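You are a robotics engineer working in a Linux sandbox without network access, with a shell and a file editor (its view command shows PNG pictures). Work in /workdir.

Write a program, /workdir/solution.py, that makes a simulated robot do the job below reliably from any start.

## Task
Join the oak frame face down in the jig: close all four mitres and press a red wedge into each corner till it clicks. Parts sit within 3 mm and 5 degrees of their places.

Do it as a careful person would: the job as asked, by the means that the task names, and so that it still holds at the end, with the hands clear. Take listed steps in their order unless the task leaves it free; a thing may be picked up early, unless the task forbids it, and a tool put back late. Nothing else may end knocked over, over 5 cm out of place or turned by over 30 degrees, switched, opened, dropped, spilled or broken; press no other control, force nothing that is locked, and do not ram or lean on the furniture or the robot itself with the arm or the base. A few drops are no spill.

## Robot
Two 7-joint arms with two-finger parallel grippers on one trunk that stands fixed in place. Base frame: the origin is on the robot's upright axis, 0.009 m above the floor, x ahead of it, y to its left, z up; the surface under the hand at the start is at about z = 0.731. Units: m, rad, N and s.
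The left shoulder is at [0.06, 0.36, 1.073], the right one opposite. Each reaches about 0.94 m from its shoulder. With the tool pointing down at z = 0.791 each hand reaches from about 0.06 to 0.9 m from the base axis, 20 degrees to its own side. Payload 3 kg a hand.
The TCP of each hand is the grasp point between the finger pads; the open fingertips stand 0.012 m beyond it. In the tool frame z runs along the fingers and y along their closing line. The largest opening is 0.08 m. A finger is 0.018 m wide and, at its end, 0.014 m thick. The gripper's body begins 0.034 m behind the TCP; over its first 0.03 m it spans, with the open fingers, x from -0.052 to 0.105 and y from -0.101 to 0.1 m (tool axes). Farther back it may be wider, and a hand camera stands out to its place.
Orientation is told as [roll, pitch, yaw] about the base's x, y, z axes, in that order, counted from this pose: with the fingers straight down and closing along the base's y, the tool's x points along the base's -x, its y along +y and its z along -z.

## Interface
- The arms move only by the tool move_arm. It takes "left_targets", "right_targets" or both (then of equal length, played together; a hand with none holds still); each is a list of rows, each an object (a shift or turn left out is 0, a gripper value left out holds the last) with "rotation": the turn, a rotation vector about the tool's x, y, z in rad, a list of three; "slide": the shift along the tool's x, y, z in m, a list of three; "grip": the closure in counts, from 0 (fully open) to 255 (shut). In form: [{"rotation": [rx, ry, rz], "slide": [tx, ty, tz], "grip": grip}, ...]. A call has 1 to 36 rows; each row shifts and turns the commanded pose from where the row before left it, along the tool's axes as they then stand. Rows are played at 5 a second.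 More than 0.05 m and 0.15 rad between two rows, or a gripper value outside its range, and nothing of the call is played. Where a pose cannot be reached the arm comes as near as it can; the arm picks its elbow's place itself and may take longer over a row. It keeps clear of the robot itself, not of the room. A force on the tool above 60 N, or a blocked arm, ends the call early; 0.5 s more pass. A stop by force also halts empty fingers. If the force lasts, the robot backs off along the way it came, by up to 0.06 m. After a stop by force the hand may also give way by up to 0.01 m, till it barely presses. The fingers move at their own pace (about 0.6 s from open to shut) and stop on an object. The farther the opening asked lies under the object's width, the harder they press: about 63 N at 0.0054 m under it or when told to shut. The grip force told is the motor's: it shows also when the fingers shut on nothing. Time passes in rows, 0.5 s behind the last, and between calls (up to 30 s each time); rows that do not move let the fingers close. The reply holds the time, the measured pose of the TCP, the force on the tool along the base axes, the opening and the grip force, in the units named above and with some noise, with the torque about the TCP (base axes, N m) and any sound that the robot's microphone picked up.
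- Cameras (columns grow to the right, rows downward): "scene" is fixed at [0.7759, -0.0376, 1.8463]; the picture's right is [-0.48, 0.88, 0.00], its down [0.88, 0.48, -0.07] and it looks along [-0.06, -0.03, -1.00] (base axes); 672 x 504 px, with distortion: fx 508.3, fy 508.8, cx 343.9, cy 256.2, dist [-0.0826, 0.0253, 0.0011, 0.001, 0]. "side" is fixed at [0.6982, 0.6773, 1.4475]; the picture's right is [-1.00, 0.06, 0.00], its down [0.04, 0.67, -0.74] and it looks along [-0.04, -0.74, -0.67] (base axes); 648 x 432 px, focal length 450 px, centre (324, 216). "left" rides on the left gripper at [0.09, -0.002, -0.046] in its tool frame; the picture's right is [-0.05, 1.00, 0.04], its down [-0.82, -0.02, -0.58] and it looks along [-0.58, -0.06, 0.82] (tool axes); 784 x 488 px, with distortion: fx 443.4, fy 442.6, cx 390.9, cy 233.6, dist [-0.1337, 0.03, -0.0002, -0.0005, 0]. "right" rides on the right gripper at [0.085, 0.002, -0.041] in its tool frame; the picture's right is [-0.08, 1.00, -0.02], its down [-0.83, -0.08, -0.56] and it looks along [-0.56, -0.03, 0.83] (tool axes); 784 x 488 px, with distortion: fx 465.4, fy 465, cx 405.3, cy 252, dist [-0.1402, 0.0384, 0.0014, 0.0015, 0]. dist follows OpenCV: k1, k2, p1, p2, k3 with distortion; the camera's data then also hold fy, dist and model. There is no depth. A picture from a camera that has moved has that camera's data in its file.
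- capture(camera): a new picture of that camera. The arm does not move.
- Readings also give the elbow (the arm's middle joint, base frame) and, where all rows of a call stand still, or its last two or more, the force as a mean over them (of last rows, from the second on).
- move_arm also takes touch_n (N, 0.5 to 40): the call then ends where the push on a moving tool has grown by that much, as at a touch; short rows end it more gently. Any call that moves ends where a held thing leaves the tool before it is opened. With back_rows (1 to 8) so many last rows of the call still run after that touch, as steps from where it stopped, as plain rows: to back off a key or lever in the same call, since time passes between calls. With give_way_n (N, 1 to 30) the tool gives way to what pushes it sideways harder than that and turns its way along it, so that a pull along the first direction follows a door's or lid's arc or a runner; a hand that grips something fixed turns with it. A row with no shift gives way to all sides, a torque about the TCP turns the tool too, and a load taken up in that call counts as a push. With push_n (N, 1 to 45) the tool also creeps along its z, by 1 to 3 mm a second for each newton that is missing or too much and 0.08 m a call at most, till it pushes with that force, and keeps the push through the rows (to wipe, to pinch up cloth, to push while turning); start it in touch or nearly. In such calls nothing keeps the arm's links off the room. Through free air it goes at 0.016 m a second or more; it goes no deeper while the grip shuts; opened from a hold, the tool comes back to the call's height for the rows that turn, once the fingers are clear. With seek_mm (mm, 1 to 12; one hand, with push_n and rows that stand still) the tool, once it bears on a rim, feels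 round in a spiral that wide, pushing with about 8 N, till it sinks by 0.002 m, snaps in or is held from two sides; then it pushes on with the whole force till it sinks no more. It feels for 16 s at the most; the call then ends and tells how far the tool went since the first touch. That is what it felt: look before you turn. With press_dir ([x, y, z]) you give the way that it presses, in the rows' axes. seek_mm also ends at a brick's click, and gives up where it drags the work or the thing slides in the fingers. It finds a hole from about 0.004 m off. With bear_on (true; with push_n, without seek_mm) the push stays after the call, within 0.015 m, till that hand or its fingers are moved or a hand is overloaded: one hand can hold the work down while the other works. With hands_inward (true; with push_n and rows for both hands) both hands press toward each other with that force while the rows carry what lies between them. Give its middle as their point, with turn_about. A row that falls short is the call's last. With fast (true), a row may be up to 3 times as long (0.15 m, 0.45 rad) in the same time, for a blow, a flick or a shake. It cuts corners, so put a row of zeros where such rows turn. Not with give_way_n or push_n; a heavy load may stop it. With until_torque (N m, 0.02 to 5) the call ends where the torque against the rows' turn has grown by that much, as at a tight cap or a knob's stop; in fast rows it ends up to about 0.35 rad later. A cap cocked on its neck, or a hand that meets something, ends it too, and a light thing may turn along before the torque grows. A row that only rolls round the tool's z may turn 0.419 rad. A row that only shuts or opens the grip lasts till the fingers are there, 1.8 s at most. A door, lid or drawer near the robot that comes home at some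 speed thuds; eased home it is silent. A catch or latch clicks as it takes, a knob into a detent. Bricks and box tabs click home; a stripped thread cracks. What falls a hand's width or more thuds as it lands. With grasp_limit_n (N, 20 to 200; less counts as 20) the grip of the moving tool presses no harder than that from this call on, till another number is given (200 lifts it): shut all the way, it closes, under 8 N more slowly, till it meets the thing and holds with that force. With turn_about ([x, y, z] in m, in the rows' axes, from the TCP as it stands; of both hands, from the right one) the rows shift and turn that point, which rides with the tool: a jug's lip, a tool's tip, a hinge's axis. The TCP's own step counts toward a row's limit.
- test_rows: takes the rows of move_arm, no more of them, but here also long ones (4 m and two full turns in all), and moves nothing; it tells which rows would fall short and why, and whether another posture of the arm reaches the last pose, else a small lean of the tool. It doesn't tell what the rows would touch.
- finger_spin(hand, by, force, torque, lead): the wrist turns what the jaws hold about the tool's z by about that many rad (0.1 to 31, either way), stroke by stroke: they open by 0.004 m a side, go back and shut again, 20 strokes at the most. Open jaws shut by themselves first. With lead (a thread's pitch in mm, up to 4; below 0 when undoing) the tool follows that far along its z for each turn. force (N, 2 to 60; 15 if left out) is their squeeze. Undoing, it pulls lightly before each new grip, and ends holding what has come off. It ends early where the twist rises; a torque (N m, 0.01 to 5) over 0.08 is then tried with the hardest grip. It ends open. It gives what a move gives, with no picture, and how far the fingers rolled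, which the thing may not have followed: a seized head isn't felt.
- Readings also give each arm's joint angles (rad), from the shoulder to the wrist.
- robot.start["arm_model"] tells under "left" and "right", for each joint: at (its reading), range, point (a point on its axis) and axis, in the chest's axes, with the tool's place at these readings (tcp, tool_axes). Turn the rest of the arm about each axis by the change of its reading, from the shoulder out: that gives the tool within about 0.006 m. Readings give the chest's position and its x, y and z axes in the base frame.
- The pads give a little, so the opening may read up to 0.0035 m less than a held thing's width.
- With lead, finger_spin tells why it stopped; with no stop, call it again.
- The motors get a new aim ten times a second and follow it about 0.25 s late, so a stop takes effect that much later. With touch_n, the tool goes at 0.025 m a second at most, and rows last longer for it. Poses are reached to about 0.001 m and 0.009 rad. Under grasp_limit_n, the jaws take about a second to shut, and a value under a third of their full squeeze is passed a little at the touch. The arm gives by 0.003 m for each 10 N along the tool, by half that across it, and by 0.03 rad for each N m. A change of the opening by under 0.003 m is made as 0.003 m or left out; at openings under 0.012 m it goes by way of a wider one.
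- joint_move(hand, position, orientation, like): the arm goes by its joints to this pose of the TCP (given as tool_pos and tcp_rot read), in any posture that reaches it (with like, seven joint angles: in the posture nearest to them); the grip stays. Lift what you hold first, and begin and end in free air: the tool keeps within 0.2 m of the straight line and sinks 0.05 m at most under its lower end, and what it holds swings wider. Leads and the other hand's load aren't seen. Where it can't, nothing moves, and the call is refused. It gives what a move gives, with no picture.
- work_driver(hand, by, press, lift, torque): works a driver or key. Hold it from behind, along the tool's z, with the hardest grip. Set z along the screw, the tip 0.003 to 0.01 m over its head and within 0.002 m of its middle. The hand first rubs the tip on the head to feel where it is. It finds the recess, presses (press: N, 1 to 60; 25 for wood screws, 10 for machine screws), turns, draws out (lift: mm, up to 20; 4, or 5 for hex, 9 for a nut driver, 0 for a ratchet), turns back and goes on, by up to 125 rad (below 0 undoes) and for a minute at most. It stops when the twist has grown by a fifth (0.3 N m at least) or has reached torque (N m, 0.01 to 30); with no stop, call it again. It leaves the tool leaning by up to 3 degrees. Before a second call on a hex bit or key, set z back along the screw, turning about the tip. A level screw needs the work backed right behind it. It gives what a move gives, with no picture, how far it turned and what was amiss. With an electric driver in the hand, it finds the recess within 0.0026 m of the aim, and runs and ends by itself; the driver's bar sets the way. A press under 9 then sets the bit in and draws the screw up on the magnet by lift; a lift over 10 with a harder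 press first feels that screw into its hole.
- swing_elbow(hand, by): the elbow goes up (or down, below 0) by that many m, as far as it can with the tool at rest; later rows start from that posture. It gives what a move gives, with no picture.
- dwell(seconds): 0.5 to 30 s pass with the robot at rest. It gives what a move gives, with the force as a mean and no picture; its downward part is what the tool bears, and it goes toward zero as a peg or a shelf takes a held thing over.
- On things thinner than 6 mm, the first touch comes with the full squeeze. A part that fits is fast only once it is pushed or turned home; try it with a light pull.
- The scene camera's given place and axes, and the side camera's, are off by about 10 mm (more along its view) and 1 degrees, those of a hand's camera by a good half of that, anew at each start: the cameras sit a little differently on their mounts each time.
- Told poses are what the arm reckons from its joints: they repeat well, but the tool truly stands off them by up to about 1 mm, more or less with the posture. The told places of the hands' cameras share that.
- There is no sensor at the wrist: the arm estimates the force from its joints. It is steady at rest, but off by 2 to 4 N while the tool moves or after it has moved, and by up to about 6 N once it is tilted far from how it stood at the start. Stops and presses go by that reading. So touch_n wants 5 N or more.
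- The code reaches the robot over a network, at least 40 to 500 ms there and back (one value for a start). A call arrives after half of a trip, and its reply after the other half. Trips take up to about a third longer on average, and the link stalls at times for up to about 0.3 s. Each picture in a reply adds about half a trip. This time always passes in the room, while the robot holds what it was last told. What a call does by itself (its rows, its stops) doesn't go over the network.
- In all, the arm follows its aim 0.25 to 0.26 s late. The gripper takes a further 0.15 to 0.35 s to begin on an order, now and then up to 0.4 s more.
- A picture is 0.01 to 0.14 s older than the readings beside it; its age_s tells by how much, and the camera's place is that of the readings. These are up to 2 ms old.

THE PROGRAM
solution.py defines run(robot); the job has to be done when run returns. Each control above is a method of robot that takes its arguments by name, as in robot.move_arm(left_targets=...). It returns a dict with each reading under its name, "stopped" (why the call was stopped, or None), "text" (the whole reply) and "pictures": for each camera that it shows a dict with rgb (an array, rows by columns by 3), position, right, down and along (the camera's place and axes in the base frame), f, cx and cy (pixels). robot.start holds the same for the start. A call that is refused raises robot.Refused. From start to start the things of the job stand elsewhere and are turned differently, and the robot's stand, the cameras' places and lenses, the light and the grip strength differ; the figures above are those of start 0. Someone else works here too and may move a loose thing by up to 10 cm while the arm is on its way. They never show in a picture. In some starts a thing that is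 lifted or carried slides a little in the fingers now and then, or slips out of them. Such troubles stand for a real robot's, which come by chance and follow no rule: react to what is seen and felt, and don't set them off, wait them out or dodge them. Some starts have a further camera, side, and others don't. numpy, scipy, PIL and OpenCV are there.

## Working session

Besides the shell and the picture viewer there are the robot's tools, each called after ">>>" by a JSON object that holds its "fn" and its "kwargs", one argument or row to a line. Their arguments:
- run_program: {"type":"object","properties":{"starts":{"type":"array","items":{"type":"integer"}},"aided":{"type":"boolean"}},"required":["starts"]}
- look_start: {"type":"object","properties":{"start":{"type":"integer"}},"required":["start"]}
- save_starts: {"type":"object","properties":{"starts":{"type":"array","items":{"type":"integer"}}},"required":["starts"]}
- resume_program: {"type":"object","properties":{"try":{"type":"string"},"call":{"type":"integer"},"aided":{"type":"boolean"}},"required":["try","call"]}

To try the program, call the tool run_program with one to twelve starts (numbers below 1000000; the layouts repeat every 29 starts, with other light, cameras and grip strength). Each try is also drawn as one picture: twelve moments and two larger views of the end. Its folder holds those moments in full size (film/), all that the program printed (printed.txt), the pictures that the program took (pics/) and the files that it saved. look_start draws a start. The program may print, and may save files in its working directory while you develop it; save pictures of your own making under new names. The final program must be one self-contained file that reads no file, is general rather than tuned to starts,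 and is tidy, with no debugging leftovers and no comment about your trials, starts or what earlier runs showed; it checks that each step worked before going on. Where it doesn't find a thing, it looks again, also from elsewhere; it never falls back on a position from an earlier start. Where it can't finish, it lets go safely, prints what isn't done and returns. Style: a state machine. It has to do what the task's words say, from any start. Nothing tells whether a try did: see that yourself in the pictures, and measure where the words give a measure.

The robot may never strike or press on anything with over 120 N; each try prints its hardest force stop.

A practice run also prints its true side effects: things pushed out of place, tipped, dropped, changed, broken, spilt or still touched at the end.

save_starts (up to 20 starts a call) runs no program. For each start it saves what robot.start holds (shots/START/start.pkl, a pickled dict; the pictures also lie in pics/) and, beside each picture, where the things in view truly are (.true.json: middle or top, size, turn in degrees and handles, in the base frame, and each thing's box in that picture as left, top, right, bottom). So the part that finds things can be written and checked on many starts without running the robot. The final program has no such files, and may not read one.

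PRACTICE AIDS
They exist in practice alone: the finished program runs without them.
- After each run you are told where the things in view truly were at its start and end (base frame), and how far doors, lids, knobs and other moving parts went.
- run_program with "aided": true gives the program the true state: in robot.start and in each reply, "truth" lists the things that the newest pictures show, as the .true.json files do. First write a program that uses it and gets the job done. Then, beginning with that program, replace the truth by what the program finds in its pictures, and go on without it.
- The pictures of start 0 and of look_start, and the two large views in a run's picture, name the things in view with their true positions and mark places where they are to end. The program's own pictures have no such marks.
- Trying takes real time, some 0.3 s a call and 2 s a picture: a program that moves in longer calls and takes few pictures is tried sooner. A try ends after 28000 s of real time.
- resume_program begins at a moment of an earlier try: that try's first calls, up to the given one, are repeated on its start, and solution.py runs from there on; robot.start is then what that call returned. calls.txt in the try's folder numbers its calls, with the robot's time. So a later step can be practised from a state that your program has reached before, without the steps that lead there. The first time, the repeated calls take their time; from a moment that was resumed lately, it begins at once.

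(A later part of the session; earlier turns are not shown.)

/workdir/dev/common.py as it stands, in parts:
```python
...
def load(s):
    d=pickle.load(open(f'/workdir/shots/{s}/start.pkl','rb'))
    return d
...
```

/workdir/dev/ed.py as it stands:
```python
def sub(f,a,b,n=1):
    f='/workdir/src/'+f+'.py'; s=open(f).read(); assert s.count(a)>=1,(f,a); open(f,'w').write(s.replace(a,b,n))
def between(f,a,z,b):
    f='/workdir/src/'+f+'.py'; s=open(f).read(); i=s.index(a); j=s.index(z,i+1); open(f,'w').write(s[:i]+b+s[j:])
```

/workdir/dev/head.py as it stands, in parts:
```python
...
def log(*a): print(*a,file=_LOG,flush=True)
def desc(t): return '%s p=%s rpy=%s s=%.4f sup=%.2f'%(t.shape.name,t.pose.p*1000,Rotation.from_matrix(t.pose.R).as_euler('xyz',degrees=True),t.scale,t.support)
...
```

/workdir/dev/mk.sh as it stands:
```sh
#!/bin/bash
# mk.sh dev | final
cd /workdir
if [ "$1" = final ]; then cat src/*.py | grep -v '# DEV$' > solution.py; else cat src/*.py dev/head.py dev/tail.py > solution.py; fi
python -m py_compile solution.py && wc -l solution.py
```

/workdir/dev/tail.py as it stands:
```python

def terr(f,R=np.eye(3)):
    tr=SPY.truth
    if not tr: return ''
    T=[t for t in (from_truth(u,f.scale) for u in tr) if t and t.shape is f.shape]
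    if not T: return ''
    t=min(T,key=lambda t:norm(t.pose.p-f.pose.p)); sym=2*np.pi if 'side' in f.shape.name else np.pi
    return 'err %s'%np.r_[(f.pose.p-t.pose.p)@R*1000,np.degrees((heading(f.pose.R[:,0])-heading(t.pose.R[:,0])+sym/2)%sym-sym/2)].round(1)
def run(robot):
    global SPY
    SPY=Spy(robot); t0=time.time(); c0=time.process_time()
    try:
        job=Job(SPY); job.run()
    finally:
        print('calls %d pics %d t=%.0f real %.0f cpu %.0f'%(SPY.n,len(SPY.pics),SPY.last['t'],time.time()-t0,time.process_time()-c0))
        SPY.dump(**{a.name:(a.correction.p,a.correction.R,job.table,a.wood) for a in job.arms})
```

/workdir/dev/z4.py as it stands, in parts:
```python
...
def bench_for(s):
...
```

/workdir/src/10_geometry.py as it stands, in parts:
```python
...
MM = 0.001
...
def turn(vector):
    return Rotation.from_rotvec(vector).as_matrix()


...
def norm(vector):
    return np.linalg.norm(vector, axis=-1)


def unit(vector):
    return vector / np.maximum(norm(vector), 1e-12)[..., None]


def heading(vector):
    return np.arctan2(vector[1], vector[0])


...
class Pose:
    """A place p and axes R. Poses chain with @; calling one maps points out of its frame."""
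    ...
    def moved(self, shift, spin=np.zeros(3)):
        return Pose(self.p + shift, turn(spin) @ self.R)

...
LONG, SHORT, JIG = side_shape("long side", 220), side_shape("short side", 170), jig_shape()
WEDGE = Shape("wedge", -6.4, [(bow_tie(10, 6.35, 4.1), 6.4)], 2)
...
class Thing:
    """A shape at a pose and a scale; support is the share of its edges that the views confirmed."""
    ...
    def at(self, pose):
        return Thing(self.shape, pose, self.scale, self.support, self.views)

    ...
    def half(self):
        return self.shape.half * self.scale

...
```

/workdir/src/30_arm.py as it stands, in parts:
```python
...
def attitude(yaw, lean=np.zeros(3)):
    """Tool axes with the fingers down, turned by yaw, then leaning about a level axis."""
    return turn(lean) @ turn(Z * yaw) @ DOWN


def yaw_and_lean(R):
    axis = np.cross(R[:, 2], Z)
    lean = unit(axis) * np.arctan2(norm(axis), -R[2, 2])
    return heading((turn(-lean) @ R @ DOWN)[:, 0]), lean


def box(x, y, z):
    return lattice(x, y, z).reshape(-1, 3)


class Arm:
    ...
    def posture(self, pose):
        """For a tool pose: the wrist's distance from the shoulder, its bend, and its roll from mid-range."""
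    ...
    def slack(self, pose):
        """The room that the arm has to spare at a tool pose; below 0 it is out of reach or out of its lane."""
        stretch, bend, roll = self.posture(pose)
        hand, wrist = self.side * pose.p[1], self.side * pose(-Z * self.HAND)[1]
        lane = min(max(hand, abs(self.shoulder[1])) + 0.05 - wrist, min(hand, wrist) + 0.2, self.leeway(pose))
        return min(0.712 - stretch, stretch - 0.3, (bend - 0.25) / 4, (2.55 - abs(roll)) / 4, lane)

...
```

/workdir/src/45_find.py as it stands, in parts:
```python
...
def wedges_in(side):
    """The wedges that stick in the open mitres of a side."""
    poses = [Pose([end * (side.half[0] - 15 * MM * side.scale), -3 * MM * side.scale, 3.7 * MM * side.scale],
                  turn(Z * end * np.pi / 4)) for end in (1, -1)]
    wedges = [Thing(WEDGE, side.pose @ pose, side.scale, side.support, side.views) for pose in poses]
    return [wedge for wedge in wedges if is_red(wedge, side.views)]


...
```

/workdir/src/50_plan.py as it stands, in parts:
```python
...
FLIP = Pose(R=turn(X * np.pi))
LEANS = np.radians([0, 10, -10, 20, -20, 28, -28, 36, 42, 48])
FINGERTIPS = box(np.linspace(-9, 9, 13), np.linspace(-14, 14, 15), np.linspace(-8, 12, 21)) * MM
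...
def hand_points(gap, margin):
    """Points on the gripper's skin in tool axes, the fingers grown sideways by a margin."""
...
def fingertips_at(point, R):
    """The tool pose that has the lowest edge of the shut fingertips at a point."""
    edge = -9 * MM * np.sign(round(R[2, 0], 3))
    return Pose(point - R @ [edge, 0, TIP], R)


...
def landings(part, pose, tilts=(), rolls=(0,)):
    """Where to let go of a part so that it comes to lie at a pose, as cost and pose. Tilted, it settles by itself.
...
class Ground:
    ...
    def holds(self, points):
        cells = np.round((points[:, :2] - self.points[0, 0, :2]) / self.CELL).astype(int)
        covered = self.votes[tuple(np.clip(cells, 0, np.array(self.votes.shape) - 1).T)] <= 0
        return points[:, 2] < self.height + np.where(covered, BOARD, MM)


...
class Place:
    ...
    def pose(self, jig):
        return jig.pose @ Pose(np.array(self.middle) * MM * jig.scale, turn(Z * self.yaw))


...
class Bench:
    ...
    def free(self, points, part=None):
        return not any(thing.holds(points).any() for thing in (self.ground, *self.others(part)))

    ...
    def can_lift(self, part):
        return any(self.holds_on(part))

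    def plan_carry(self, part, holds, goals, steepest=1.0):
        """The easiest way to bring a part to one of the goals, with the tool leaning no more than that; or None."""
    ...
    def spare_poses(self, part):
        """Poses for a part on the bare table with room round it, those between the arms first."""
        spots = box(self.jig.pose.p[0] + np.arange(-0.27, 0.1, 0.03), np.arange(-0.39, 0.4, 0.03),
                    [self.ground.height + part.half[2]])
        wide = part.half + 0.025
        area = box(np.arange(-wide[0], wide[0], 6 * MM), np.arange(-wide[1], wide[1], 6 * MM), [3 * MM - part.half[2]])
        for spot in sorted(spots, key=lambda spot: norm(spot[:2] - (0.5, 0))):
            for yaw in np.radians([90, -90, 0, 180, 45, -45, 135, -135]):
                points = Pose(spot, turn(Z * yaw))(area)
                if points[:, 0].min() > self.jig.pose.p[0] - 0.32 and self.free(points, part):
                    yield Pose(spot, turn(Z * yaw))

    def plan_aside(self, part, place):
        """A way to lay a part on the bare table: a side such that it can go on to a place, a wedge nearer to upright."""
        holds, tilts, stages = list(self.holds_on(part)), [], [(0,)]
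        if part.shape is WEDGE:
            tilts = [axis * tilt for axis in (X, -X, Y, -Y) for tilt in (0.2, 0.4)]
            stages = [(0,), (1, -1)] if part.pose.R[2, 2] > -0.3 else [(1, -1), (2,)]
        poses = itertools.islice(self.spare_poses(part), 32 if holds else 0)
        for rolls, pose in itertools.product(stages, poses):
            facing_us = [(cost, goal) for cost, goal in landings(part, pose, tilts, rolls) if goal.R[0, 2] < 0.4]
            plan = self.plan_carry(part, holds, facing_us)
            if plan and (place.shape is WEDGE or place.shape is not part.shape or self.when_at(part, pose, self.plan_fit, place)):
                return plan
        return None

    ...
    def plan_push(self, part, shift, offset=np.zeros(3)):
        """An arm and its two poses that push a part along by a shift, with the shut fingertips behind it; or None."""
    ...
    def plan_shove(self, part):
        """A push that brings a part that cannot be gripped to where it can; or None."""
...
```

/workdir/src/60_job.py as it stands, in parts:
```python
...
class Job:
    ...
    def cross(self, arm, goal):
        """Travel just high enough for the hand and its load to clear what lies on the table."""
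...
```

```bash
cd /workdir/dev && cat > z5.py <<'E'
from z4 import *
b=bench_for(0); far=max(b.loose,key=lambda p:p.pose.p[0]); b.loose=[p for p in b.loose if p.shape is not LONG]
a=b.arms[1]
for lean,yaw in((36,180),(42,165),(42,150),(48,150)):
    R=attitude(np.radians(yaw))@turn(Y*np.radians(lean))
    print(lean,yaw,[(round(a.slack(Pose([x,-.418,.77],R))*1000),np.array(a.posture(Pose([x,-.418,.77],R)))) for x in (.942,.92,.90,.85)])
b=bench_for(3); b.loose=[]
for seat in b.seats[1:]: seat.part=Thing(seat.shape,seat.pose(b.jig),b.jig.scale); seat.home=True
side=Thing(LONG,b.seats[0].pose(b.jig),b.jig.scale); side=side.at(b.plan_aside(side,b.seats[0]).goal); lib.is_red=lambda *a:True
w=wedges_in(side)[0]; w=w.at(w.pose@FLIP); b.loose=[side,w]; print(desc(side))
for k in range(4):
    d=b.plan_aside(w,b.pockets[0]); print(d.goal.p,d.goal.R[:,2],d.arm.name)
    R=d.goal.R; k=abs(R[2]).argmax(); u=R[:,k]*np.sign(R[2,k]); w.pose=Pose([*d.goal.p[:2],b.ground.height+.0064],turn(unit(np.cross(u,Z))*np.arccos(min(1,u[2])))@R)
E
python z5.py
```

```text
36 180 [(-4, array([0.72, 0.37, 2.52])), (-13, array([0.69, 0.22, 2.6 ])), (-45, array([0.68, 0.13, 2.73])), (-69, array([ 0.63, -0.03, -1.71]))]
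42 165 [(-4, array([0.71, 0.23, 1.63])), (-36, array([0.69, 0.11, 1.16])), (-56, array([0.67, 0.03, 0.6 ])), (-95, array([ 0.62, -0.13, -0.27]))]
42 150 [(-5, array([0.72, 0.42, 1.24])), (9, array([0.7 , 0.29, 0.92])), (-10, array([0.68, 0.21, 0.68])), (-47, array([0.63, 0.06, 0.17]))]
48 150 [(-1, array([0.71, 0.33, 0.89])), (-9, array([0.69, 0.21, 0.53])), (-26, array([0.67, 0.15, 0.29])), (-59, array([ 0.63,  0.01, -0.12]))]
long side p=[504.     0.   751.76] rpy=[ 0.  0. 90.] s=1.0808 sup=0.00
[0.44 0.   0.75] [ 0. -0. -1.] right
[ 0.44 -0.03  0.75] [ 0.    0.92 -0.39] left
[0.44 0.   0.75] [-1.  0.  0.] left
[0.44 0.   0.75] [-1.  0.  0.] left
```

```bash
cd /workdir/dev && python - <<'E'
from ed import *
between('50_plan','''    def plan_push''','    def plan_shove','''    def plan_push(self, part, shift, offset=np.zeros(3)):
        """An arm and its two poses that push a part by a shift, or a good stretch of it, with the shut fingertips."""
        way, square = unit(shift), np.radians([0, 180, 90, -90])
        marks = np.linspace(-4 * MM, norm(shift), 3 + int(norm(shift) / 0.008))
        for askew, height, lean, yaw in itertools.product((0, 0.25, -0.25, 0.5, -0.5), (0, 0.4 * part.half[2]), LEANS, square):
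            inside = fingertips_at(part.pose.p + offset + Z * height, attitude(heading(way) + yaw + askew) @ turn(Y * lean))
            back = 0.128
            for step in 0.064 / 2 ** np.arange(10):
                back += step if part.holds(inside(FINGERTIPS) - way * back).any() else -step
            for arm in self.arms:
                poses = list(itertools.takewhile(
                    lambda pose: arm.slack(pose) > -5 * MM and self.free(pose(hand_points(0, 2 * MM)), part),
                    (inside.moved(way * (mark - back)) for mark in marks)))
                if poses and marks[len(poses) - 1] >= min(marks[-1], 0.022):
                    return arm, poses[0], poses[-1]
        return None

''')
E
cat > z5.py <<'E'
from z4 import *
b=bench_for(0); far=max(b.loose,key=lambda p:p.pose.p[0]); b.loose=[p for p in b.loose if p.shape is not LONG]
while not b.can_lift(far):
    t=time.time(); r=b.plan_shove(far); print(time.time()-t,r and (r[0].name,r[1].p*1000,r[2].p*1000,np.degrees(yaw_and_lean(r[1].R)[1]),r[0].slack(r[1])))
    if not r: break
    far.pose=far.pose.moved((r[2].p-r[1].p)*.85)
b=bench_for(3); b.loose=[]
for seat in b.seats: seat.part=Thing(seat.shape,seat.pose(b.jig),b.jig.scale); seat.home=True
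for p in ((.44,0),(.5,0),(.8,-.4),(.75,.25),(.55,-.5)):
    o=[]
    for yaw in range(0,360,45):
        w=Thing(WEDGE,Pose([*p,b.ground.height+.0069],turn(Z*np.radians(yaw+90))@turn(X*np.pi/2)),1.08); b.loose=[w]
        d=b.plan_aside(w,b.pockets[0]); o.append(d and '%.1f'%d.goal.R[2,2])
    print(p,o)
E
python z5.py
```

```text
17.096139669418335 ('right', array([ 946.86, -391.41,  769.88]), array([ 921.34, -377.27,  769.88]), array([-23.27, -41.98,   0.  ]), np.float64(-0.004806460544328983))
0.24274659156799316 ('right', array([ 923.24, -405.59,  765.82]), array([ 880.58, -406.34,  765.82]), array([  0.49, -28.  ,   0.  ]), np.float64(0.002716822544693631))
0.16298270225524902 ('right', array([ 887.95, -406.21,  764.38]), array([ 863.95, -406.63,  764.38]), array([  0.17, -10.  ,   0.  ]), np.float64(-0.0047548341608848466))
(0.44, 0) ['0.9', '0.9', '0.9', '0.9', '0.0', '0.9', '0.9', '0.9']
(0.5, 0) ['0.0', '0.0', '0.0', '0.9', '0.0', '0.9', '0.0', '0.0']
(0.8, -0.4) ['0.0', '0.0', '0.0', '0.9', '0.0', '0.0', '0.0', '0.0']
(0.75, 0.25) ['0.0', '0.0', '0.0', '0.0', '0.0', '0.0', '0.0', '0.0']
(0.55, -0.5) ['0.9', '0.9', '0.9', '0.0', '0.0', '0.0', '0.0', '0.0']
```

```bash
cd /workdir/dev && python - <<'E'
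from ed import *
P='50_plan'
sub(P,'''            facing_us = [(cost, goal) for cost, goal in landings(part, pose, tilts, rolls) if goal.R[0, 2] < 0.4]
            plan = self.plan_carry(part, holds, facing_us)
''','''            tippable = [(cost, goal) for cost, goal in landings(part, pose, tilts, rolls) if abs(goal.R[0, 2]) < 0.4]
            plan = self.plan_carry(part, holds, tippable)
''')
between(P,'        for spot in sorted(spots','    def plan_aside','''        body = box(*[np.linspace(-0.11, 0.11, 15)] * 2, [0.02 - part.half[2]]) if part.shape is WEDGE else area[:0]
        for spot in sorted(spots, key=lambda spot: norm(spot[:2] - (0.5, 0)) + 0.25 * (not self.free(spot + body, part))):
            for yaw in np.radians([90, -90, 0, 180, 45, -45, 135, -135]):
                points = Pose(spot, turn(Z * yaw))(area)
                if points[:, 0].min() > self.jig.pose.p[0] - 0.32 and self.free(points, part):
                    yield Pose(spot, turn(Z * yaw))

''')
E
python z4.py | cut -c1-100 | tail -24 | awk '{$2="";$3="";$4="";$5="";print}' | head -12; ./mk.sh dev
```

```text
3     0. ])) 1 -1.0 -0.4 0.0 0.0 1 -1.0 -0.4 0.0 0.0 1.7s
3     0. ])) 1 -1.0 -0.4 0.0 0.0 1 -1.0 -0.4 0.0 0.0 1.7s
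3     0. ])) 1 -1.0 -0.4 0.0 0.0 1 -1.0 -0.4 0.0 0.0 2.2s
3     0. ])) 1 -1.0 -0.4 0.0 0.0 1 -1.0 -0.4 0.0 0.0 2.2s
6     0. ])) 1 -1.0 -0.4 0.9 1 -1.0 -0.4 0.9 1.2s
6     0. ])) 1 -1.0 -0.4 0.9 1 -1.0 -0.4 0.9 1.2s
6     0. ])) 1 -1.0 -0.4 0.9 1 -1.0 -0.4 0.9 1.1s
6     0. ])) 1 -1.0 -0.4 0.9 1 -1.0 -0.4 0.9 1.0s
12     0. ])) 1 -1.0 -0.4 0.0 0.0 1 -1.0 -0.4 0.0 0.0 1.7s
12     0. ])) 1 -1.0 -0.4 0.0 0.0 1 -1.0 -0.4 0.0 0.0 1.7s
12     0. ])) 1 -1.0 -0.4 0.0 0.0 1 -1.0 -0.4 0.0 0.0 2.4s
12     0. ])) 1 -1.0 -0.4 0.0 0.0 1 -1.0 -0.4 0.0 0.0 2.3s
1629 solution.py
```

>>> {"fn": "run_program", "kwargs": {
  "starts": [12,0,13,6],
  "aided": true
}}

```text
start 12: the program ran to its end; ended at 915 s after 651 calls; force stops 0; side effects: none; picture: runs/018_start12/film.png
truly, at the start (base frame, m): frame jig middle [0.652, -0.022, 0.756], turned -91.0 degrees; long oak side middle [0.674, 0.326, 0.763], turned 78.0 degrees; short oak side middle [0.773, -0.229, 0.762], turned 174.0 degrees; long oak side middle [0.538, 0.186, 0.763], turned 46.0 degrees; short oak side middle [0.79, -0.346, 0.762], turned 143.0 degrees; red corner wedge middle [0.772, -0.187, 0.758], turned 52.0 degrees; red corner wedge middle [0.658, -0.219, 0.758], turned 86.0 degrees; red corner wedge middle [0.696, -0.294, 0.758], turned 141.0 degrees; red corner wedge middle [0.667, -0.407, 0.749], turned -59.0 degrees; long side board middle [0.673, 0.264, 0.748], turned 84.0 degrees; short side board middle [0.74, -0.289, 0.747], turned -93.0 degrees
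truly, at the end (base frame, m): frame jig middle [0.653, -0.022, 0.756], turned -91.0 degrees; long oak side middle [0.587, -0.02, 0.767], turned -91.0 degrees; short oak side middle [0.654, 0.068, 0.767], turned 179.0 degrees; long oak side middle [0.718, -0.023, 0.767], turned 89.0 degrees; short oak side middle [0.65, -0.111, 0.767], turned -1.0 degrees; red corner wedge middle [0.582, -0.113, 0.772], turned 89.0 degrees; red corner wedge middle [0.718, -0.116, 0.772], turned 178.0 degrees; red corner wedge middle [0.586, 0.073, 0.772], turned 179.0 degrees; red corner wedge middle [0.723, 0.069, 0.772], turned -91.0 degrees
lay_side: the short side does not go into its seat
lay_side: the right arm stopped on its way
pick: the short side is not where it was
start_wedge: the right hand could not rise
The frame is joined and all four wedges are home.
calls 651 pics 117 t=915 real 658 cpu 43

start 0: the program ran to its end; ended at 1001 s after 653 calls; force stops 0; side effects: none; picture: runs/018_start0/film.png
truly, at the start (base frame, m): frame jig middle [0.735, -0.061, 0.744], turned 152.0 degrees; long oak side middle [0.793, -0.421, 0.751], turned -169.0 degrees; short oak side middle [0.705, 0.183, 0.751], turned 0.0 degrees; long oak side middle [0.845, -0.284, 0.751], turned -21.0 degrees; short oak side middle [0.923, -0.418, 0.751], turned -89.0 degrees; red corner wedge middle [0.794, 0.203, 0.746], turned 85.0 degrees; red corner wedge middle [0.77, 0.314, 0.746], turned 126.0 degrees; red corner wedge middle [0.743, 0.107, 0.746], turned 45.0 degrees; red corner wedge middle [0.795, 0.29, 0.746], turned 104.0 degrees; long side board middle [0.824, -0.349, 0.736], turned 81.0 degrees; short side board middle [0.747, 0.21, 0.736],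 turned 81.0 degrees
truly, at the end (base frame, m): frame jig middle [0.735, -0.061, 0.744], turned 152.0 degrees; long oak side middle [0.765, -0.005, 0.755], turned 152.0 degrees; short oak side middle [0.813, -0.101, 0.755], turned 63.0 degrees; long oak side middle [0.706, -0.117, 0.755], turned -28.0 degrees; short oak side middle [0.658, -0.021, 0.755], turned -118.0 degrees; red corner wedge middle [0.784, -0.161, 0.759], turned -28.0 degrees; red corner wedge middle [0.686, 0.039, 0.759], turned -28.0 degrees; red corner wedge middle [0.846, -0.044, 0.759], turned 63.0 degrees; red corner wedge middle [0.625, -0.078, 0.759], turned -117.0 degrees
choose: no short side is in sight and within reach
choose: no short side is in sight and within reach
The frame is joined and all four wedges are home.
calls 653 pics 118 t=1001 real 704 cpu 105

start 13: the program ran to its end; ended at 744 s after 510 calls; force stops 0; side effects: none; picture: runs/018_start13/film.png
truly, at the start (base frame, m): frame jig middle [0.752, -0.185, 0.762], turned -174.0 degrees; long oak side middle [0.758, -0.493, 0.768], turned -157.0 degrees; short oak side middle [0.666, 0.061, 0.769], turned -11.0 degrees; long oak side middle [0.764, -0.383, 0.768], turned 180.0 degrees; short oak side middle [0.682, 0.16, 0.769], turned 152.0 degrees; red corner wedge middle [0.608, 0.02, 0.764], turned 149.0 degrees; red corner wedge middle [0.681, 0.205, 0.764], turned 107.0 degrees; red corner wedge middle [0.801, 0.16, 0.764], turned 172.0 degrees; red corner wedge middle [0.666, 0.007, 0.764], turned -143.0 degrees; short side board middle [0.703, 0.099, 0.753], turned 82.0 degrees; long side board middle [0.73, -0.475, 0.752], turned 93.0 degrees
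truly, at the end (base frame, m): frame jig middle [0.752, -0.185, 0.762], turned -174.0 degrees; long oak side middle [0.76, -0.256, 0.774], turned 6.0 degrees; short oak side middle [0.654, -0.195, 0.774], turned -84.0 degrees; long oak side middle [0.745, -0.113, 0.774], turned -174.0 degrees; short oak side middle [0.85, -0.174, 0.774], turned 96.0 degrees; red corner wedge middle [0.861, -0.248, 0.779], turned 6.0 degrees; red corner wedge middle [0.845, -0.099, 0.779], turned 96.0 degrees; red corner wedge middle [0.659, -0.269, 0.779], turned -84.0 degrees; red corner wedge middle [0.644, -0.121, 0.779], turned 6.0 degrees
The frame is joined and all four wedges are home.
calls 510 pics 89 t=744 real 513 cpu 29

start 6: the program ran to its end; ended at 1375 s after 1016 calls; force stops 0; side effects: none; picture: runs/018_start6/film.png
truly, at the start (base frame, m): frame jig middle [0.587, -0.147, 0.756], turned 76.0 degrees; long oak side middle [0.738, 0.17, 0.764], turned 158.0 degrees; short oak side middle [0.647, 0.067, 0.764], turned 175.0 degrees; long oak side middle [0.586, -0.345, 0.764], turned -6.0 degrees; short oak side middle [0.708, 0.121, 0.764], turned -13.0 degrees; red corner wedge middle [0.692, -0.005, 0.759], turned -132.0 degrees; red corner wedge middle [0.62, 0.205, 0.759], turned -31.0 degrees; red corner wedge middle [0.548, 0.057, 0.759], turned 75.0 degrees; red corner wedge middle [0.54, -0.554, 0.753], turned -6.0 degrees; short side board middle [0.684, 0.101, 0.748], turned 72.0 degrees; long side board middle [0.606, -0.442, 0.748], turned 88.0 degrees
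truly, at the end (base frame, m): frame jig middle [0.587, -0.147, 0.756], turned 76.0 degrees; long oak side middle [0.522, -0.131, 0.768], turned -104.0 degrees; short oak side middle [0.61, -0.058, 0.768], turned 166.0 degrees; long oak side middle [0.652, -0.163, 0.768], turned 76.0 degrees; short oak side middle [0.565, -0.235, 0.768], turned -14.0 degrees; red corner wedge middle [0.543, -0.038, 0.772], turned -14.0 degrees; red corner wedge middle [0.678, -0.072, 0.772], turned 76.0 degrees; red corner wedge middle [0.632, -0.255, 0.772], turned 166.0 degrees; red corner wedge middle [0.446, -0.083, 0.753], turned -96.0 degrees
pick: the fingers missed the wedge
choose: no wedge is in sight and within reach
choose: no wedge is in sight and within reach
start_wedge: the wedge does not go into its pocket
press_wedge: a wedge did not click
start_wedge: the right arm stopped on its way
choose: no wedge is in sight and within reach
choose: no wedge is in sight and within reach
choose: no wedge is in sight and within reach
choose: no wedge is in sight and within reach
Not done: the wedge at (-95, 70) mm in the jig
calls 1016 pics 187 t=1375 real 981 cpu 76
```

```bash
cd /workdir/dev && cat > lg.sh <<'E'
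#!/bin/bash
# lg.sh RUN : compact story of a log
grep -n -v '^  #' /workdir/runs/$1/log.txt | grep -vE ':(== (choose|sight_place|survey|pick|recover|lay_side|start_wedge|feel_wedge|press_wedge)|   (jig|seat|pocket|mouth|hover|lowered)|calib|jig guess|wedge 0)' | sed -E 's/ s=[0-9.]+//g; s/  +/ /g; s/\[ /[/g; s/(\.[0-9])[0-9]/\1/g' | cut -c1-${2:-170}
E
chmod +x lg.sh; ./lg.sh 018_start12 | sed -n '12,80p'; python - <<'E'
import pickle
d=pickle.load(open('/workdir/runs/018_start12/log.pkl','rb')); last=None
for i,p in enumerate(d['pics']):
    b=[(t['centre'],t['yaw'],t['tilt']) for t in p['truth'] if 'wedge' in t['name'] and t['tilt']>20]
    if b and b!=last: print(i,b); last=b
E
```

```text
186: plan left long side p=[537.5 185.2 763.1] rpy=[0. -0. 45.4] sup=0.7 grip [29.2 -3.4 12. ] [0. -0. 0.] [38.2 38.2] long side p=[0. 0. 0.] rpy=[0. 0. 0.] sup=0.7
211: held 0.6 [0.5 -0.1 1.1] [0.0 2.0 0.0] err [-0.8 0.3 -2.8 0.7]
212: SLID
218: pushed [0.4 -2.0 -0.4] 2.666728100982617
246: plan right short side p=[771.9 -229.5 762.3] rpy=[0. 0. 174.1] sup=0.8 grip [-29.2 -3.4 12. ] [0. -0. 0.] [38.2 38.2] short side p=[0. 0. 0.] rpy=[0. 0. 0.] sup=0.8
263: held 0.5 [0.0 -0.4 -0.3 ] [-0.2 -0.3 0.1] err [-0.4 0.9 -0.1 0.4]
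273:!! the short side does not go into its seat
281: held 0.5 [0.7 -0.3 2.5] [-0.0 3.6 -0.0] err [-1. 0.5 -3.2 0.4]
282: SLID
310: adopt short side p=[771.7 -229.7 762.1] rpy=[0. 0. 174.2] sup=0.7 err [-0.3 -0.7 0.2 0.2]
314: plan right short side p=[771.7 -229.7 762.1] rpy=[0. 0. 174.2] sup=0.7 grip [29.2 -3.4 12. ] [0. -0. 0.] [38.2 38.2] short side p=[0. 0. 0.] rpy=[0. 0. 0.] sup=0.7
329:!! the right arm stopped on its way
355: adopt short side p=[660.1 1.1 781.1 ] rpy=[-0.3 9.2 175.1] sup=0.5 err [-0.8 -0.8 0.1 0.1]
372: plan left short side p=[660.1 1.1 781.1 ] rpy=[-0.3 9.2 175.1] sup=0.5 grip [-14.6 -3.4 12. ] [0. -0. 0.] [38.2 38.2] short side p=[0. 0. 0.] rpy=[0. 0. 0.] sup=0.5
386:!! the short side is not where it was
422: adopt short side p=[656.0 22.5 782.0] rpy=[-0.6 9.0 173.6] sup=0.7 err [0. -0.4 1.1 -0.3]
426: plan left short side p=[656.0 22.5 782.0] rpy=[-0.6 9.0 173.6] sup=0.7 grip [-14.6 -3.4 12. ] [0. -0. 0.] [38.2 38.2] short side p=[0. 0. 0.] rpy=[0. 0. 0.] sup=0.7
444: held 0.6 [-0.1 -0.6 -0.7] [0.1 -0.0 -0.3] err [-0.1 0.9 -0.2 -0.3]
450: pushed [0.0 -1.7 0.2] 2.56672810098271
479: plan right short side p=[789.6 -346.1 762.1] rpy=[-0. 0. 142.5] sup=0.6 grip [-14.6 -3.4 12. ] [0. -0. 0.] [38.2 38.2] short side p=[0. 0. 0.] rpy=[0. 0. 0.] sup=0.6
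497: held 0.6 [0.2 -0.4 -0.0] [-0.1 -0.0 -0.0] err [0.4 0.3 -0.4 -0.2]
503: pushed [-0.0 -1.6 0.2] 2.56672810098271
536: plan left long side p=[673.4 325.4 764.1] rpy=[-0. -0. 77.9] sup=0.6 grip [-29.2 -3.4 12. ] [0. -0. 0.] [38.2 38.2] long side p=[0. 0. 0.] rpy=[0. 0. 0.] sup=0.6
555: held 0.5 [-0.5 -0.5 -0.7] [-0.0 -0.2 -0.2] err [-0. 0.9 -0.1 -0.1]
556: SLID
562: pushed [-0.4 -1.4 -0.3 ] 2.666728100983008
593: plan right wedge p=[666.7 -407.7 748.5] rpy=[0. -0. 165.5] sup=0.7 grip [0. 4. 10.7] [-0. -0. 0.] [23.4 29.4] wedge p=[-0. 0.0 2.7] rpy=[0. 0. 0.] sup=0.7
612: heldw err [0.5 -0.9 0.2 0.1]
625: proud 1.2 wood -0.6
639: plan right wedge p=[657.3 -219.4 757.1] rpy=[0. 0. 130.8] sup=0.6 grip [0. 0. 10.7] [-0. -0. 0.] [29.4 29.4] wedge p=[0.0 0. 2.7] rpy=[0. 0. 0.] sup=0.6
656: heldw err [0.4 0.5 -0.1 -0.4]
669: proud 0.9 wood -0.8
682: plan right wedge p=[695.6 -294.8 757.4] rpy=[0. -0. 6.0] sup=0.7 grip [0. 0. 10.7] [-0. -0. 0.] [29.4 29.4] wedge p=[-0.0 -0. 2.7] rpy=[0. 0. 180.] sup=0.7
697:!! the right hand could not rise
729: adopt wedge p=[695.2 -295.0 757.0] rpy=[0. 0. 5.8] sup=0.7 err [-0.7 -0.1 -1. -0.2]
741: plan right wedge p=[695.2 -295.0 757.0] rpy=[0. 0. 5.8] sup=0.7 grip [-0. 0. 10.7] [0. -0. 0.] [22.3 22.3] wedge p=[-0.0 -0. 2.7] rpy=[0. 0. 0.] sup=0.7
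759: heldw err [0.8 -0.4 0.5 -0.3]
772: proud 1.3 wood 0.5
784: plan right wedge p=[772. -187.5 757.4] rpy=[-0. -0. 96.5] sup=0.7 grip [0. -0. 10.7] [0. -0. 0.] [29.4 29.4] wedge p=[0. -0.0 2.7] rpy=[0. 0. 180.] sup=0.7
801: heldw err [0.6 -0.4 0.4 0.4]
814: proud 0.9 wood 0.3
821: press 14 [0.2 -0.1 1.8] 0
823: press 23 [0.3 0.0 1.8] 0
825: press 32 [0.4 0.2 1.8] 0
827: press 40 [0.7 0.3 0.5] 1
834: press 14 [0.2 0.5 2.0] 0
836: press 23 [0.2 0.5 2.0] 0
838: press 32 [0.3 0.5 0.9] 1
846: press 14 [0.3 0.3 1.3] 0
848: press 23 [0.3 0.4 1.2] 0
850: press 32 [0.6 0.7 1.2] 0
852: press 40 [1.4 0.2 -0.2] 1
859: press 14 [0.9 0.6 1.5] 0
861: press 23 [0.9 0.7 1.5] 0
863: press 32 [2.4 0.5 1.3] 0
865: press 40 [2.9 0.5 0.4] 1
868:== check_frame
882:== leave
```

```bash
cd /workdir/dev && ./lg.sh 018_start6 200 | sed -n '21,62p'
```

```text
286: pushed [0.1 -1.8 0.5] 2.157911942856367
316: plan left long side p=[738. 170.2 763.4] rpy=[-0. -0. 157.5] sup=0.7 grip [-29.7 -3.4 12. ] [0. -0. 0.] [38.7 38.7] long side p=[0. 0. 0.] rpy=[0. 0. 0.] sup=0.7
333: held 0.5 [-0.2 -0.0 -0.8] [-0.1 -0.3 -0.2] err [-0.1 0.3 0.7 0. ]
334: SLID
340: pushed [-0.1 -1.7 0.5] 2.257911942856524
370: plan right wedge p=[547.9 56.7 758.4] rpy=[0. 0. 119.5] sup=0.7 grip [0. 0. 10.7] [-0. -0. 0.] [29.8 29.8] wedge p=[0. 0. 2.8] rpy=[0. 0. 0.] sup=0.7
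388:!! the fingers missed the wedge
416: adopt wedge p=[628.3 107.7 756.9] rpy=[-0. 0. 118.0] sup=0.7 err [0.3 -0.3 -2. 0.1]
433: plan left wedge p=[619.9 205. 759.0] rpy=[-0. -0. 14.4] sup=0.7 grip [0. -0. 10.7] [0. -0. 0.] [29.8 29.8] wedge p=[0. 0. 2.8] rpy=[0. 0. 0.] sup=0.7
451: heldw err [0.5 0. -0. 0.4]
464: proud 1.0 wood 2.1
482: plan right wedge p=[628.3 107.7 756.9] rpy=[-0. 0. 118.0] sup=0.7 grip [0. -0. 10.7] [0. -0. 0.] [29.8 29.8] wedge p=[0. -0. 2.8] rpy=[0. 0. 0.] sup=0.7
499: heldw err [0. -0.7 0.5 -0.5]
512: proud 0.8 wood 1.7
525: plan right wedge p=[692.2 -4.7 758.8] rpy=[-0. 0. 93.5] sup=0.7 grip [0. -0. 10.7] [0. -0. 0.] [29.8 29.8] wedge p=[-0. 0. 2.8] rpy=[0. 0. 0.] sup=0.7
548: heldw err [-0. -0.2 1.2 -0.5]
561: proud 1.0 wood 1.2
564:!! no wedge is in sight and within reach
596: adopt wedge p=[540.5 -554.6 751.3] rpy=[-0.3 90. -95.2 ] sup=0.6 err [0.5 -0.6 -1.6 45.8]
598:!! no wedge is in sight and within reach
629: adopt wedge p=[540.4 -554.5 752.0] rpy=[30.2 90. 114.5] sup=0.6 err [0.4 -0.6 -1. 75.5]
632: plan right wedge p=[540.4 -554.5 752.0] rpy=[30.2 90. 114.5] sup=0.6 grip [-8.4 0. 6.5] [0. -52. 0.] [18.9 22.5] wedge p=[373.9 0. 752.0] rpy=[0. 22.9 180. ] sup=0.6
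644:== lay_aside
652: heldw err [-0.4 -1.2 0.5 83.9]
667: adopt wedge p=[374.2 -1.7 747.9 ] rpy=[0. 0. 179.0] sup=0.7 
680: plan right wedge p=[374.2 -1.7 747.9 ] rpy=[0. 0. 179.0] sup=0.7 grip [0. -2.0 11.8] [10. -0. 0.] [29.8 29.8] wedge p=[-0. -0. 2.8] rpy=[0. 0. 180.] sup=0.7
697: heldw err [-1.1 -0.5 1.4 89.9]
708:!! the wedge does not go into its pocket
716: heldw err [-1. -0.6 1.1 90. ]
748: adopt wedge p=[374.8 -1.8 747.7] rpy=[-0. -0. 178.7] sup=0.7 err [0.8 0.2 -1.3 89.8]
760: plan right wedge p=[374.8 -1.8 747.7] rpy=[-0. -0. 178.7] sup=0.7 grip [-2.0 0. 11.8] [0. -10. 0.] [22.5 22.5] wedge p=[-0.0 -0.0 2.8] rpy=[0. 0. 180.] sup=0.7
778: heldw err [0.4 -0.8 0.5 89.8]
791: proud 0.0 wood 1.3
796: press 14 [0.0 0.3 1.4 ] 0
798: press 23 [0.1 0.3 1.4 ] 0
800: press 32 [0.2 0.3 1.4 ] 0
802: press 40 [0.3 0.6 1.4 ] 0
816: proud -0.1 wood 1.1
818:!! a wedge did not click
836: plan left long side p=[523.9 -129.7 767.0] rpy=[-0.1 0.0 -104.2] sup=0.0 grip [26.4 -3.4 14.0] [-0. -16.0 0. ] [38.7 38.7] long side p=[438.3 0. 753.2] rpy=[0. 0. 90.] sup=0.0
860:== lay_aside
868: held 0.5 [-0.2 0.0 0.1] [0.2 -0.0 -0.0] err [0.3 -1.1 -0.5 0.2]
```

```bash
cd /workdir/dev && ./lg.sh 018_start6 200 | sed -n '63,112p'; sed -n '698,707p' ../runs/018_start6/log.txt | sed -E 's/E \[[^]]*\]//; s/  +/ /g' | cut -c1-150
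```

```text
882: adopt long side p=[438.8 -0.7 754.1] rpy=[-0. -0. 90.4] sup=0.5 err [-0.2 0.2 0.2 0.5]
883: adopt wedge p=[441.0 93.4 757.8] rpy=[180. -0. 135.4] sup=0.5 err [0.1 -0.6 -0.1 -89.5]
884: adopt wedge p=[442.5 -94.9 757.8] rpy=[0. -0. 45.4] sup=0.5 err [-0.4 0.1 -0.1 0.5]
901: plan right wedge p=[441.0 93.4 757.8] rpy=[180. -0. 135.4] sup=0.5 grip [12.5 0. -10.7] [0. 180. -0.] [18.9 22.5] wedge p=[316.8 1.4 750.5] rpy=[180. -11.4 -90. ] sup=0.5
924:== lay_aside
931: heldw err [-0.2 -0.5 0.5 89.8]
945: adopt wedge p=[316.5 2.7 747.1] rpy=[-180. -0. 89.7] sup=0.6 
949: plan left wedge p=[442.5 -94.9 757.8] rpy=[0. -0. 45.4] sup=0.5 grip [-12.5 0. 10.7] [0. 0. -0.] [18.9 22.5] wedge p=[316.8 -60. 748.6] rpy=[0. 0. 90.] sup=0.5
966:== lay_aside
972: heldw 
987: adopt wedge p=[317.2 -59.5 748.9] rpy=[0. 0. 90.9] sup=0.7 
992: plan left long side p=[438.8 -0.7 754.1] rpy=[-0. -0. 90.4] sup=0.5 grip [26.4 -3.4 14.0] [-0. -16.0 0. ] [38.7 38.7] long side p=[0. 0. 0.] rpy=[0. 0. 0.] sup=0.5
1010: held 0.6 [0.1 0.5 2.7] [0.0 4.0 0.0] 
1011: SLID
1017: pushed [-0.5 -1.7 -0.0] 2.257911942856435
1036: plan left wedge p=[316.5 2.7 747.1] rpy=[-180. -0. 89.7] sup=0.6 grip [0. 4.6 -12.6] [-160. 0. 0.] [29.8 23.8] wedge p=[376.7 2.9 750.6] rpy=[112.9 0. -180. ] sup=0.6
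1057:== lay_aside
1065: heldw err [0.5 -0. 0.6 -66.1]
1079: adopt wedge p=[376.8 1.2 748.9] rpy=[-90. -0. -0.8] sup=0.7 err [-0.2 0.3 -1.1 -45.8]
1083: plan right wedge p=[376.8 1.2 748.9] rpy=[-90. -0. -0.8] sup=0.7 grip [0. -11.9 9.3] [52. -0. 0.] [26.2 29.8] wedge p=[493.8 120. 750.6] rpy=[-22.9 0. 90. ] sup=0.7
1105:== lay_aside
1113: heldw err [-0.6 -0. 2.1 -2.2]
1128: adopt wedge p=[497.9 120.4 747.9] rpy=[0. 0. 83.1] sup=0.6 err [-0.1 0.4 -1.1 -0.8]
1140: plan right wedge p=[497.9 120.4 747.9] rpy=[0. 0. 83.1] sup=0.6 grip [0. 0. 10.7] [-0. -0. 0.] [29.8 29.8] wedge p=[-0.0 0. 2.8] rpy=[0. 0. 0.] sup=0.6
1155:!! the right arm stopped on its way
1185: adopt wedge p=[519.6 12.3 751.1] rpy=[-25.0 90. 145.3] sup=0.7 err [0.6 0.3 -1.8 19.4]
1201: plan left wedge p=[317.2 -59.5 748.9] rpy=[0. 0. 90.9] sup=0.7 grip [0. 0. 10.7] [-0. -0. 0.] [29.8 29.8] wedge p=[-0.0 0. 2.8] rpy=[0. 0. 0.] sup=0.7
1218: heldw err [0.5 0.2 0.8 0.3]
1231: proud 1.0 wood 1.6
1234:== shove
1242: nudged [-0.4 -0.6 0.8] [-70.4 -102.0 0. ]
1258: adopt wedge p=[445.7 -82.9 752.8] rpy=[161.1 90. -24.3 ] sup=0.7 err [-0.2 0. -0.1 26.7]
1260:!! no wedge is in sight and within reach
1291: adopt wedge p=[446.6 -82.8 751.5] rpy=[-80.7 90. 91.5] sup=0.6 err [0.6 0.2 -1.5 -37.4]
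1293:!! no wedge is in sight and within reach
1319: adopt wedge p=[446.7 -82.7 751.4] rpy=[-86.9 90. 85.9] sup=0.6 err [0.7 0.2 -1.6 -43.1]
1321:!! no wedge is in sight and within reach
1347: adopt wedge p=[446.7 -82.9 750.7] rpy=[-60. 90. 112.3] sup=0.6 err [0.7 0.1 -2.2 -16.7]
1349:!! no wedge is in sight and within reach
1375: adopt wedge p=[446.5 -82.8 751.9] rpy=[-82.8 90. 89.6] sup=0.6 err [0.5 0.2 -1.1 -39.4]
1381: press 14 [0.8 0.9 2.2] 0
1383: press 23 [0.5 0.7 2.2] 0
1385: press 32 [0.6 0.4 1.1] 1
1392: press 14 [0.4 -0.0 1.4] 1
1399: press 14 [0.3 0.3 2.6] 0
1401: press 23 [0.2 0.2 1.5] 1
1404:== check_frame
1417:== leave
 mouth 0.73 [ 0.15 -0.18 0.6 ]
 #516 t=671.5 move r 1 p [ 499. -220. 818.6] r [ 0.11 10.08 30.94] F [-0.4, -0.2, 2.1] gap 18.9 27N 
 #517 t=674.5 move r 11 {'touch_n': 8} p [ 499.9 -219.9 795.7] r [ 0. 10.03 30.83] F [-0.7, -1.9, 8.2] gap 18.9 27N 
 lowered [1.16 0.55 3.1 ] [-0.03 -0.1 0.01]
 #518 t=675.5 move r 2 p [ 499.6 -220.1 818.7] r [ 0.11 10.2 30.88] F [0.0, -0.4, 0.8] gap 18.9 27N 
 #519 t=678.9 move r 11 {'touch_n': 8} p [ 500.7 -219.5 796. ] r [ 0.11 10.2 30.88] F [-0.8, -1.0, 1.6] gap 18.9 27N stopped in row 11 (right hand): T
 lowered [0.93 0.33 3.4 ] [-0.02 0.11 0.04]
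 #520 t=679.9 move r 2 p [ 496.4 -221.8 817.9] r [ 0.17 10.2 30.88] F [-0.4, -0.2, 1.2] gap 18.9 27N 
 #521 t=683.0 move r 11 {'touch_n': 8} p [ 497.8 -221.5 795.7] r [ 0.11 10.2 30.88] F [-0.6, -0.6, 1.4] gap 18.9 27N stopped in row 11 (right hand): T
 lowered [ 0.09 -0.44 3.1 ] [-0.02 0.11 0.04]
```

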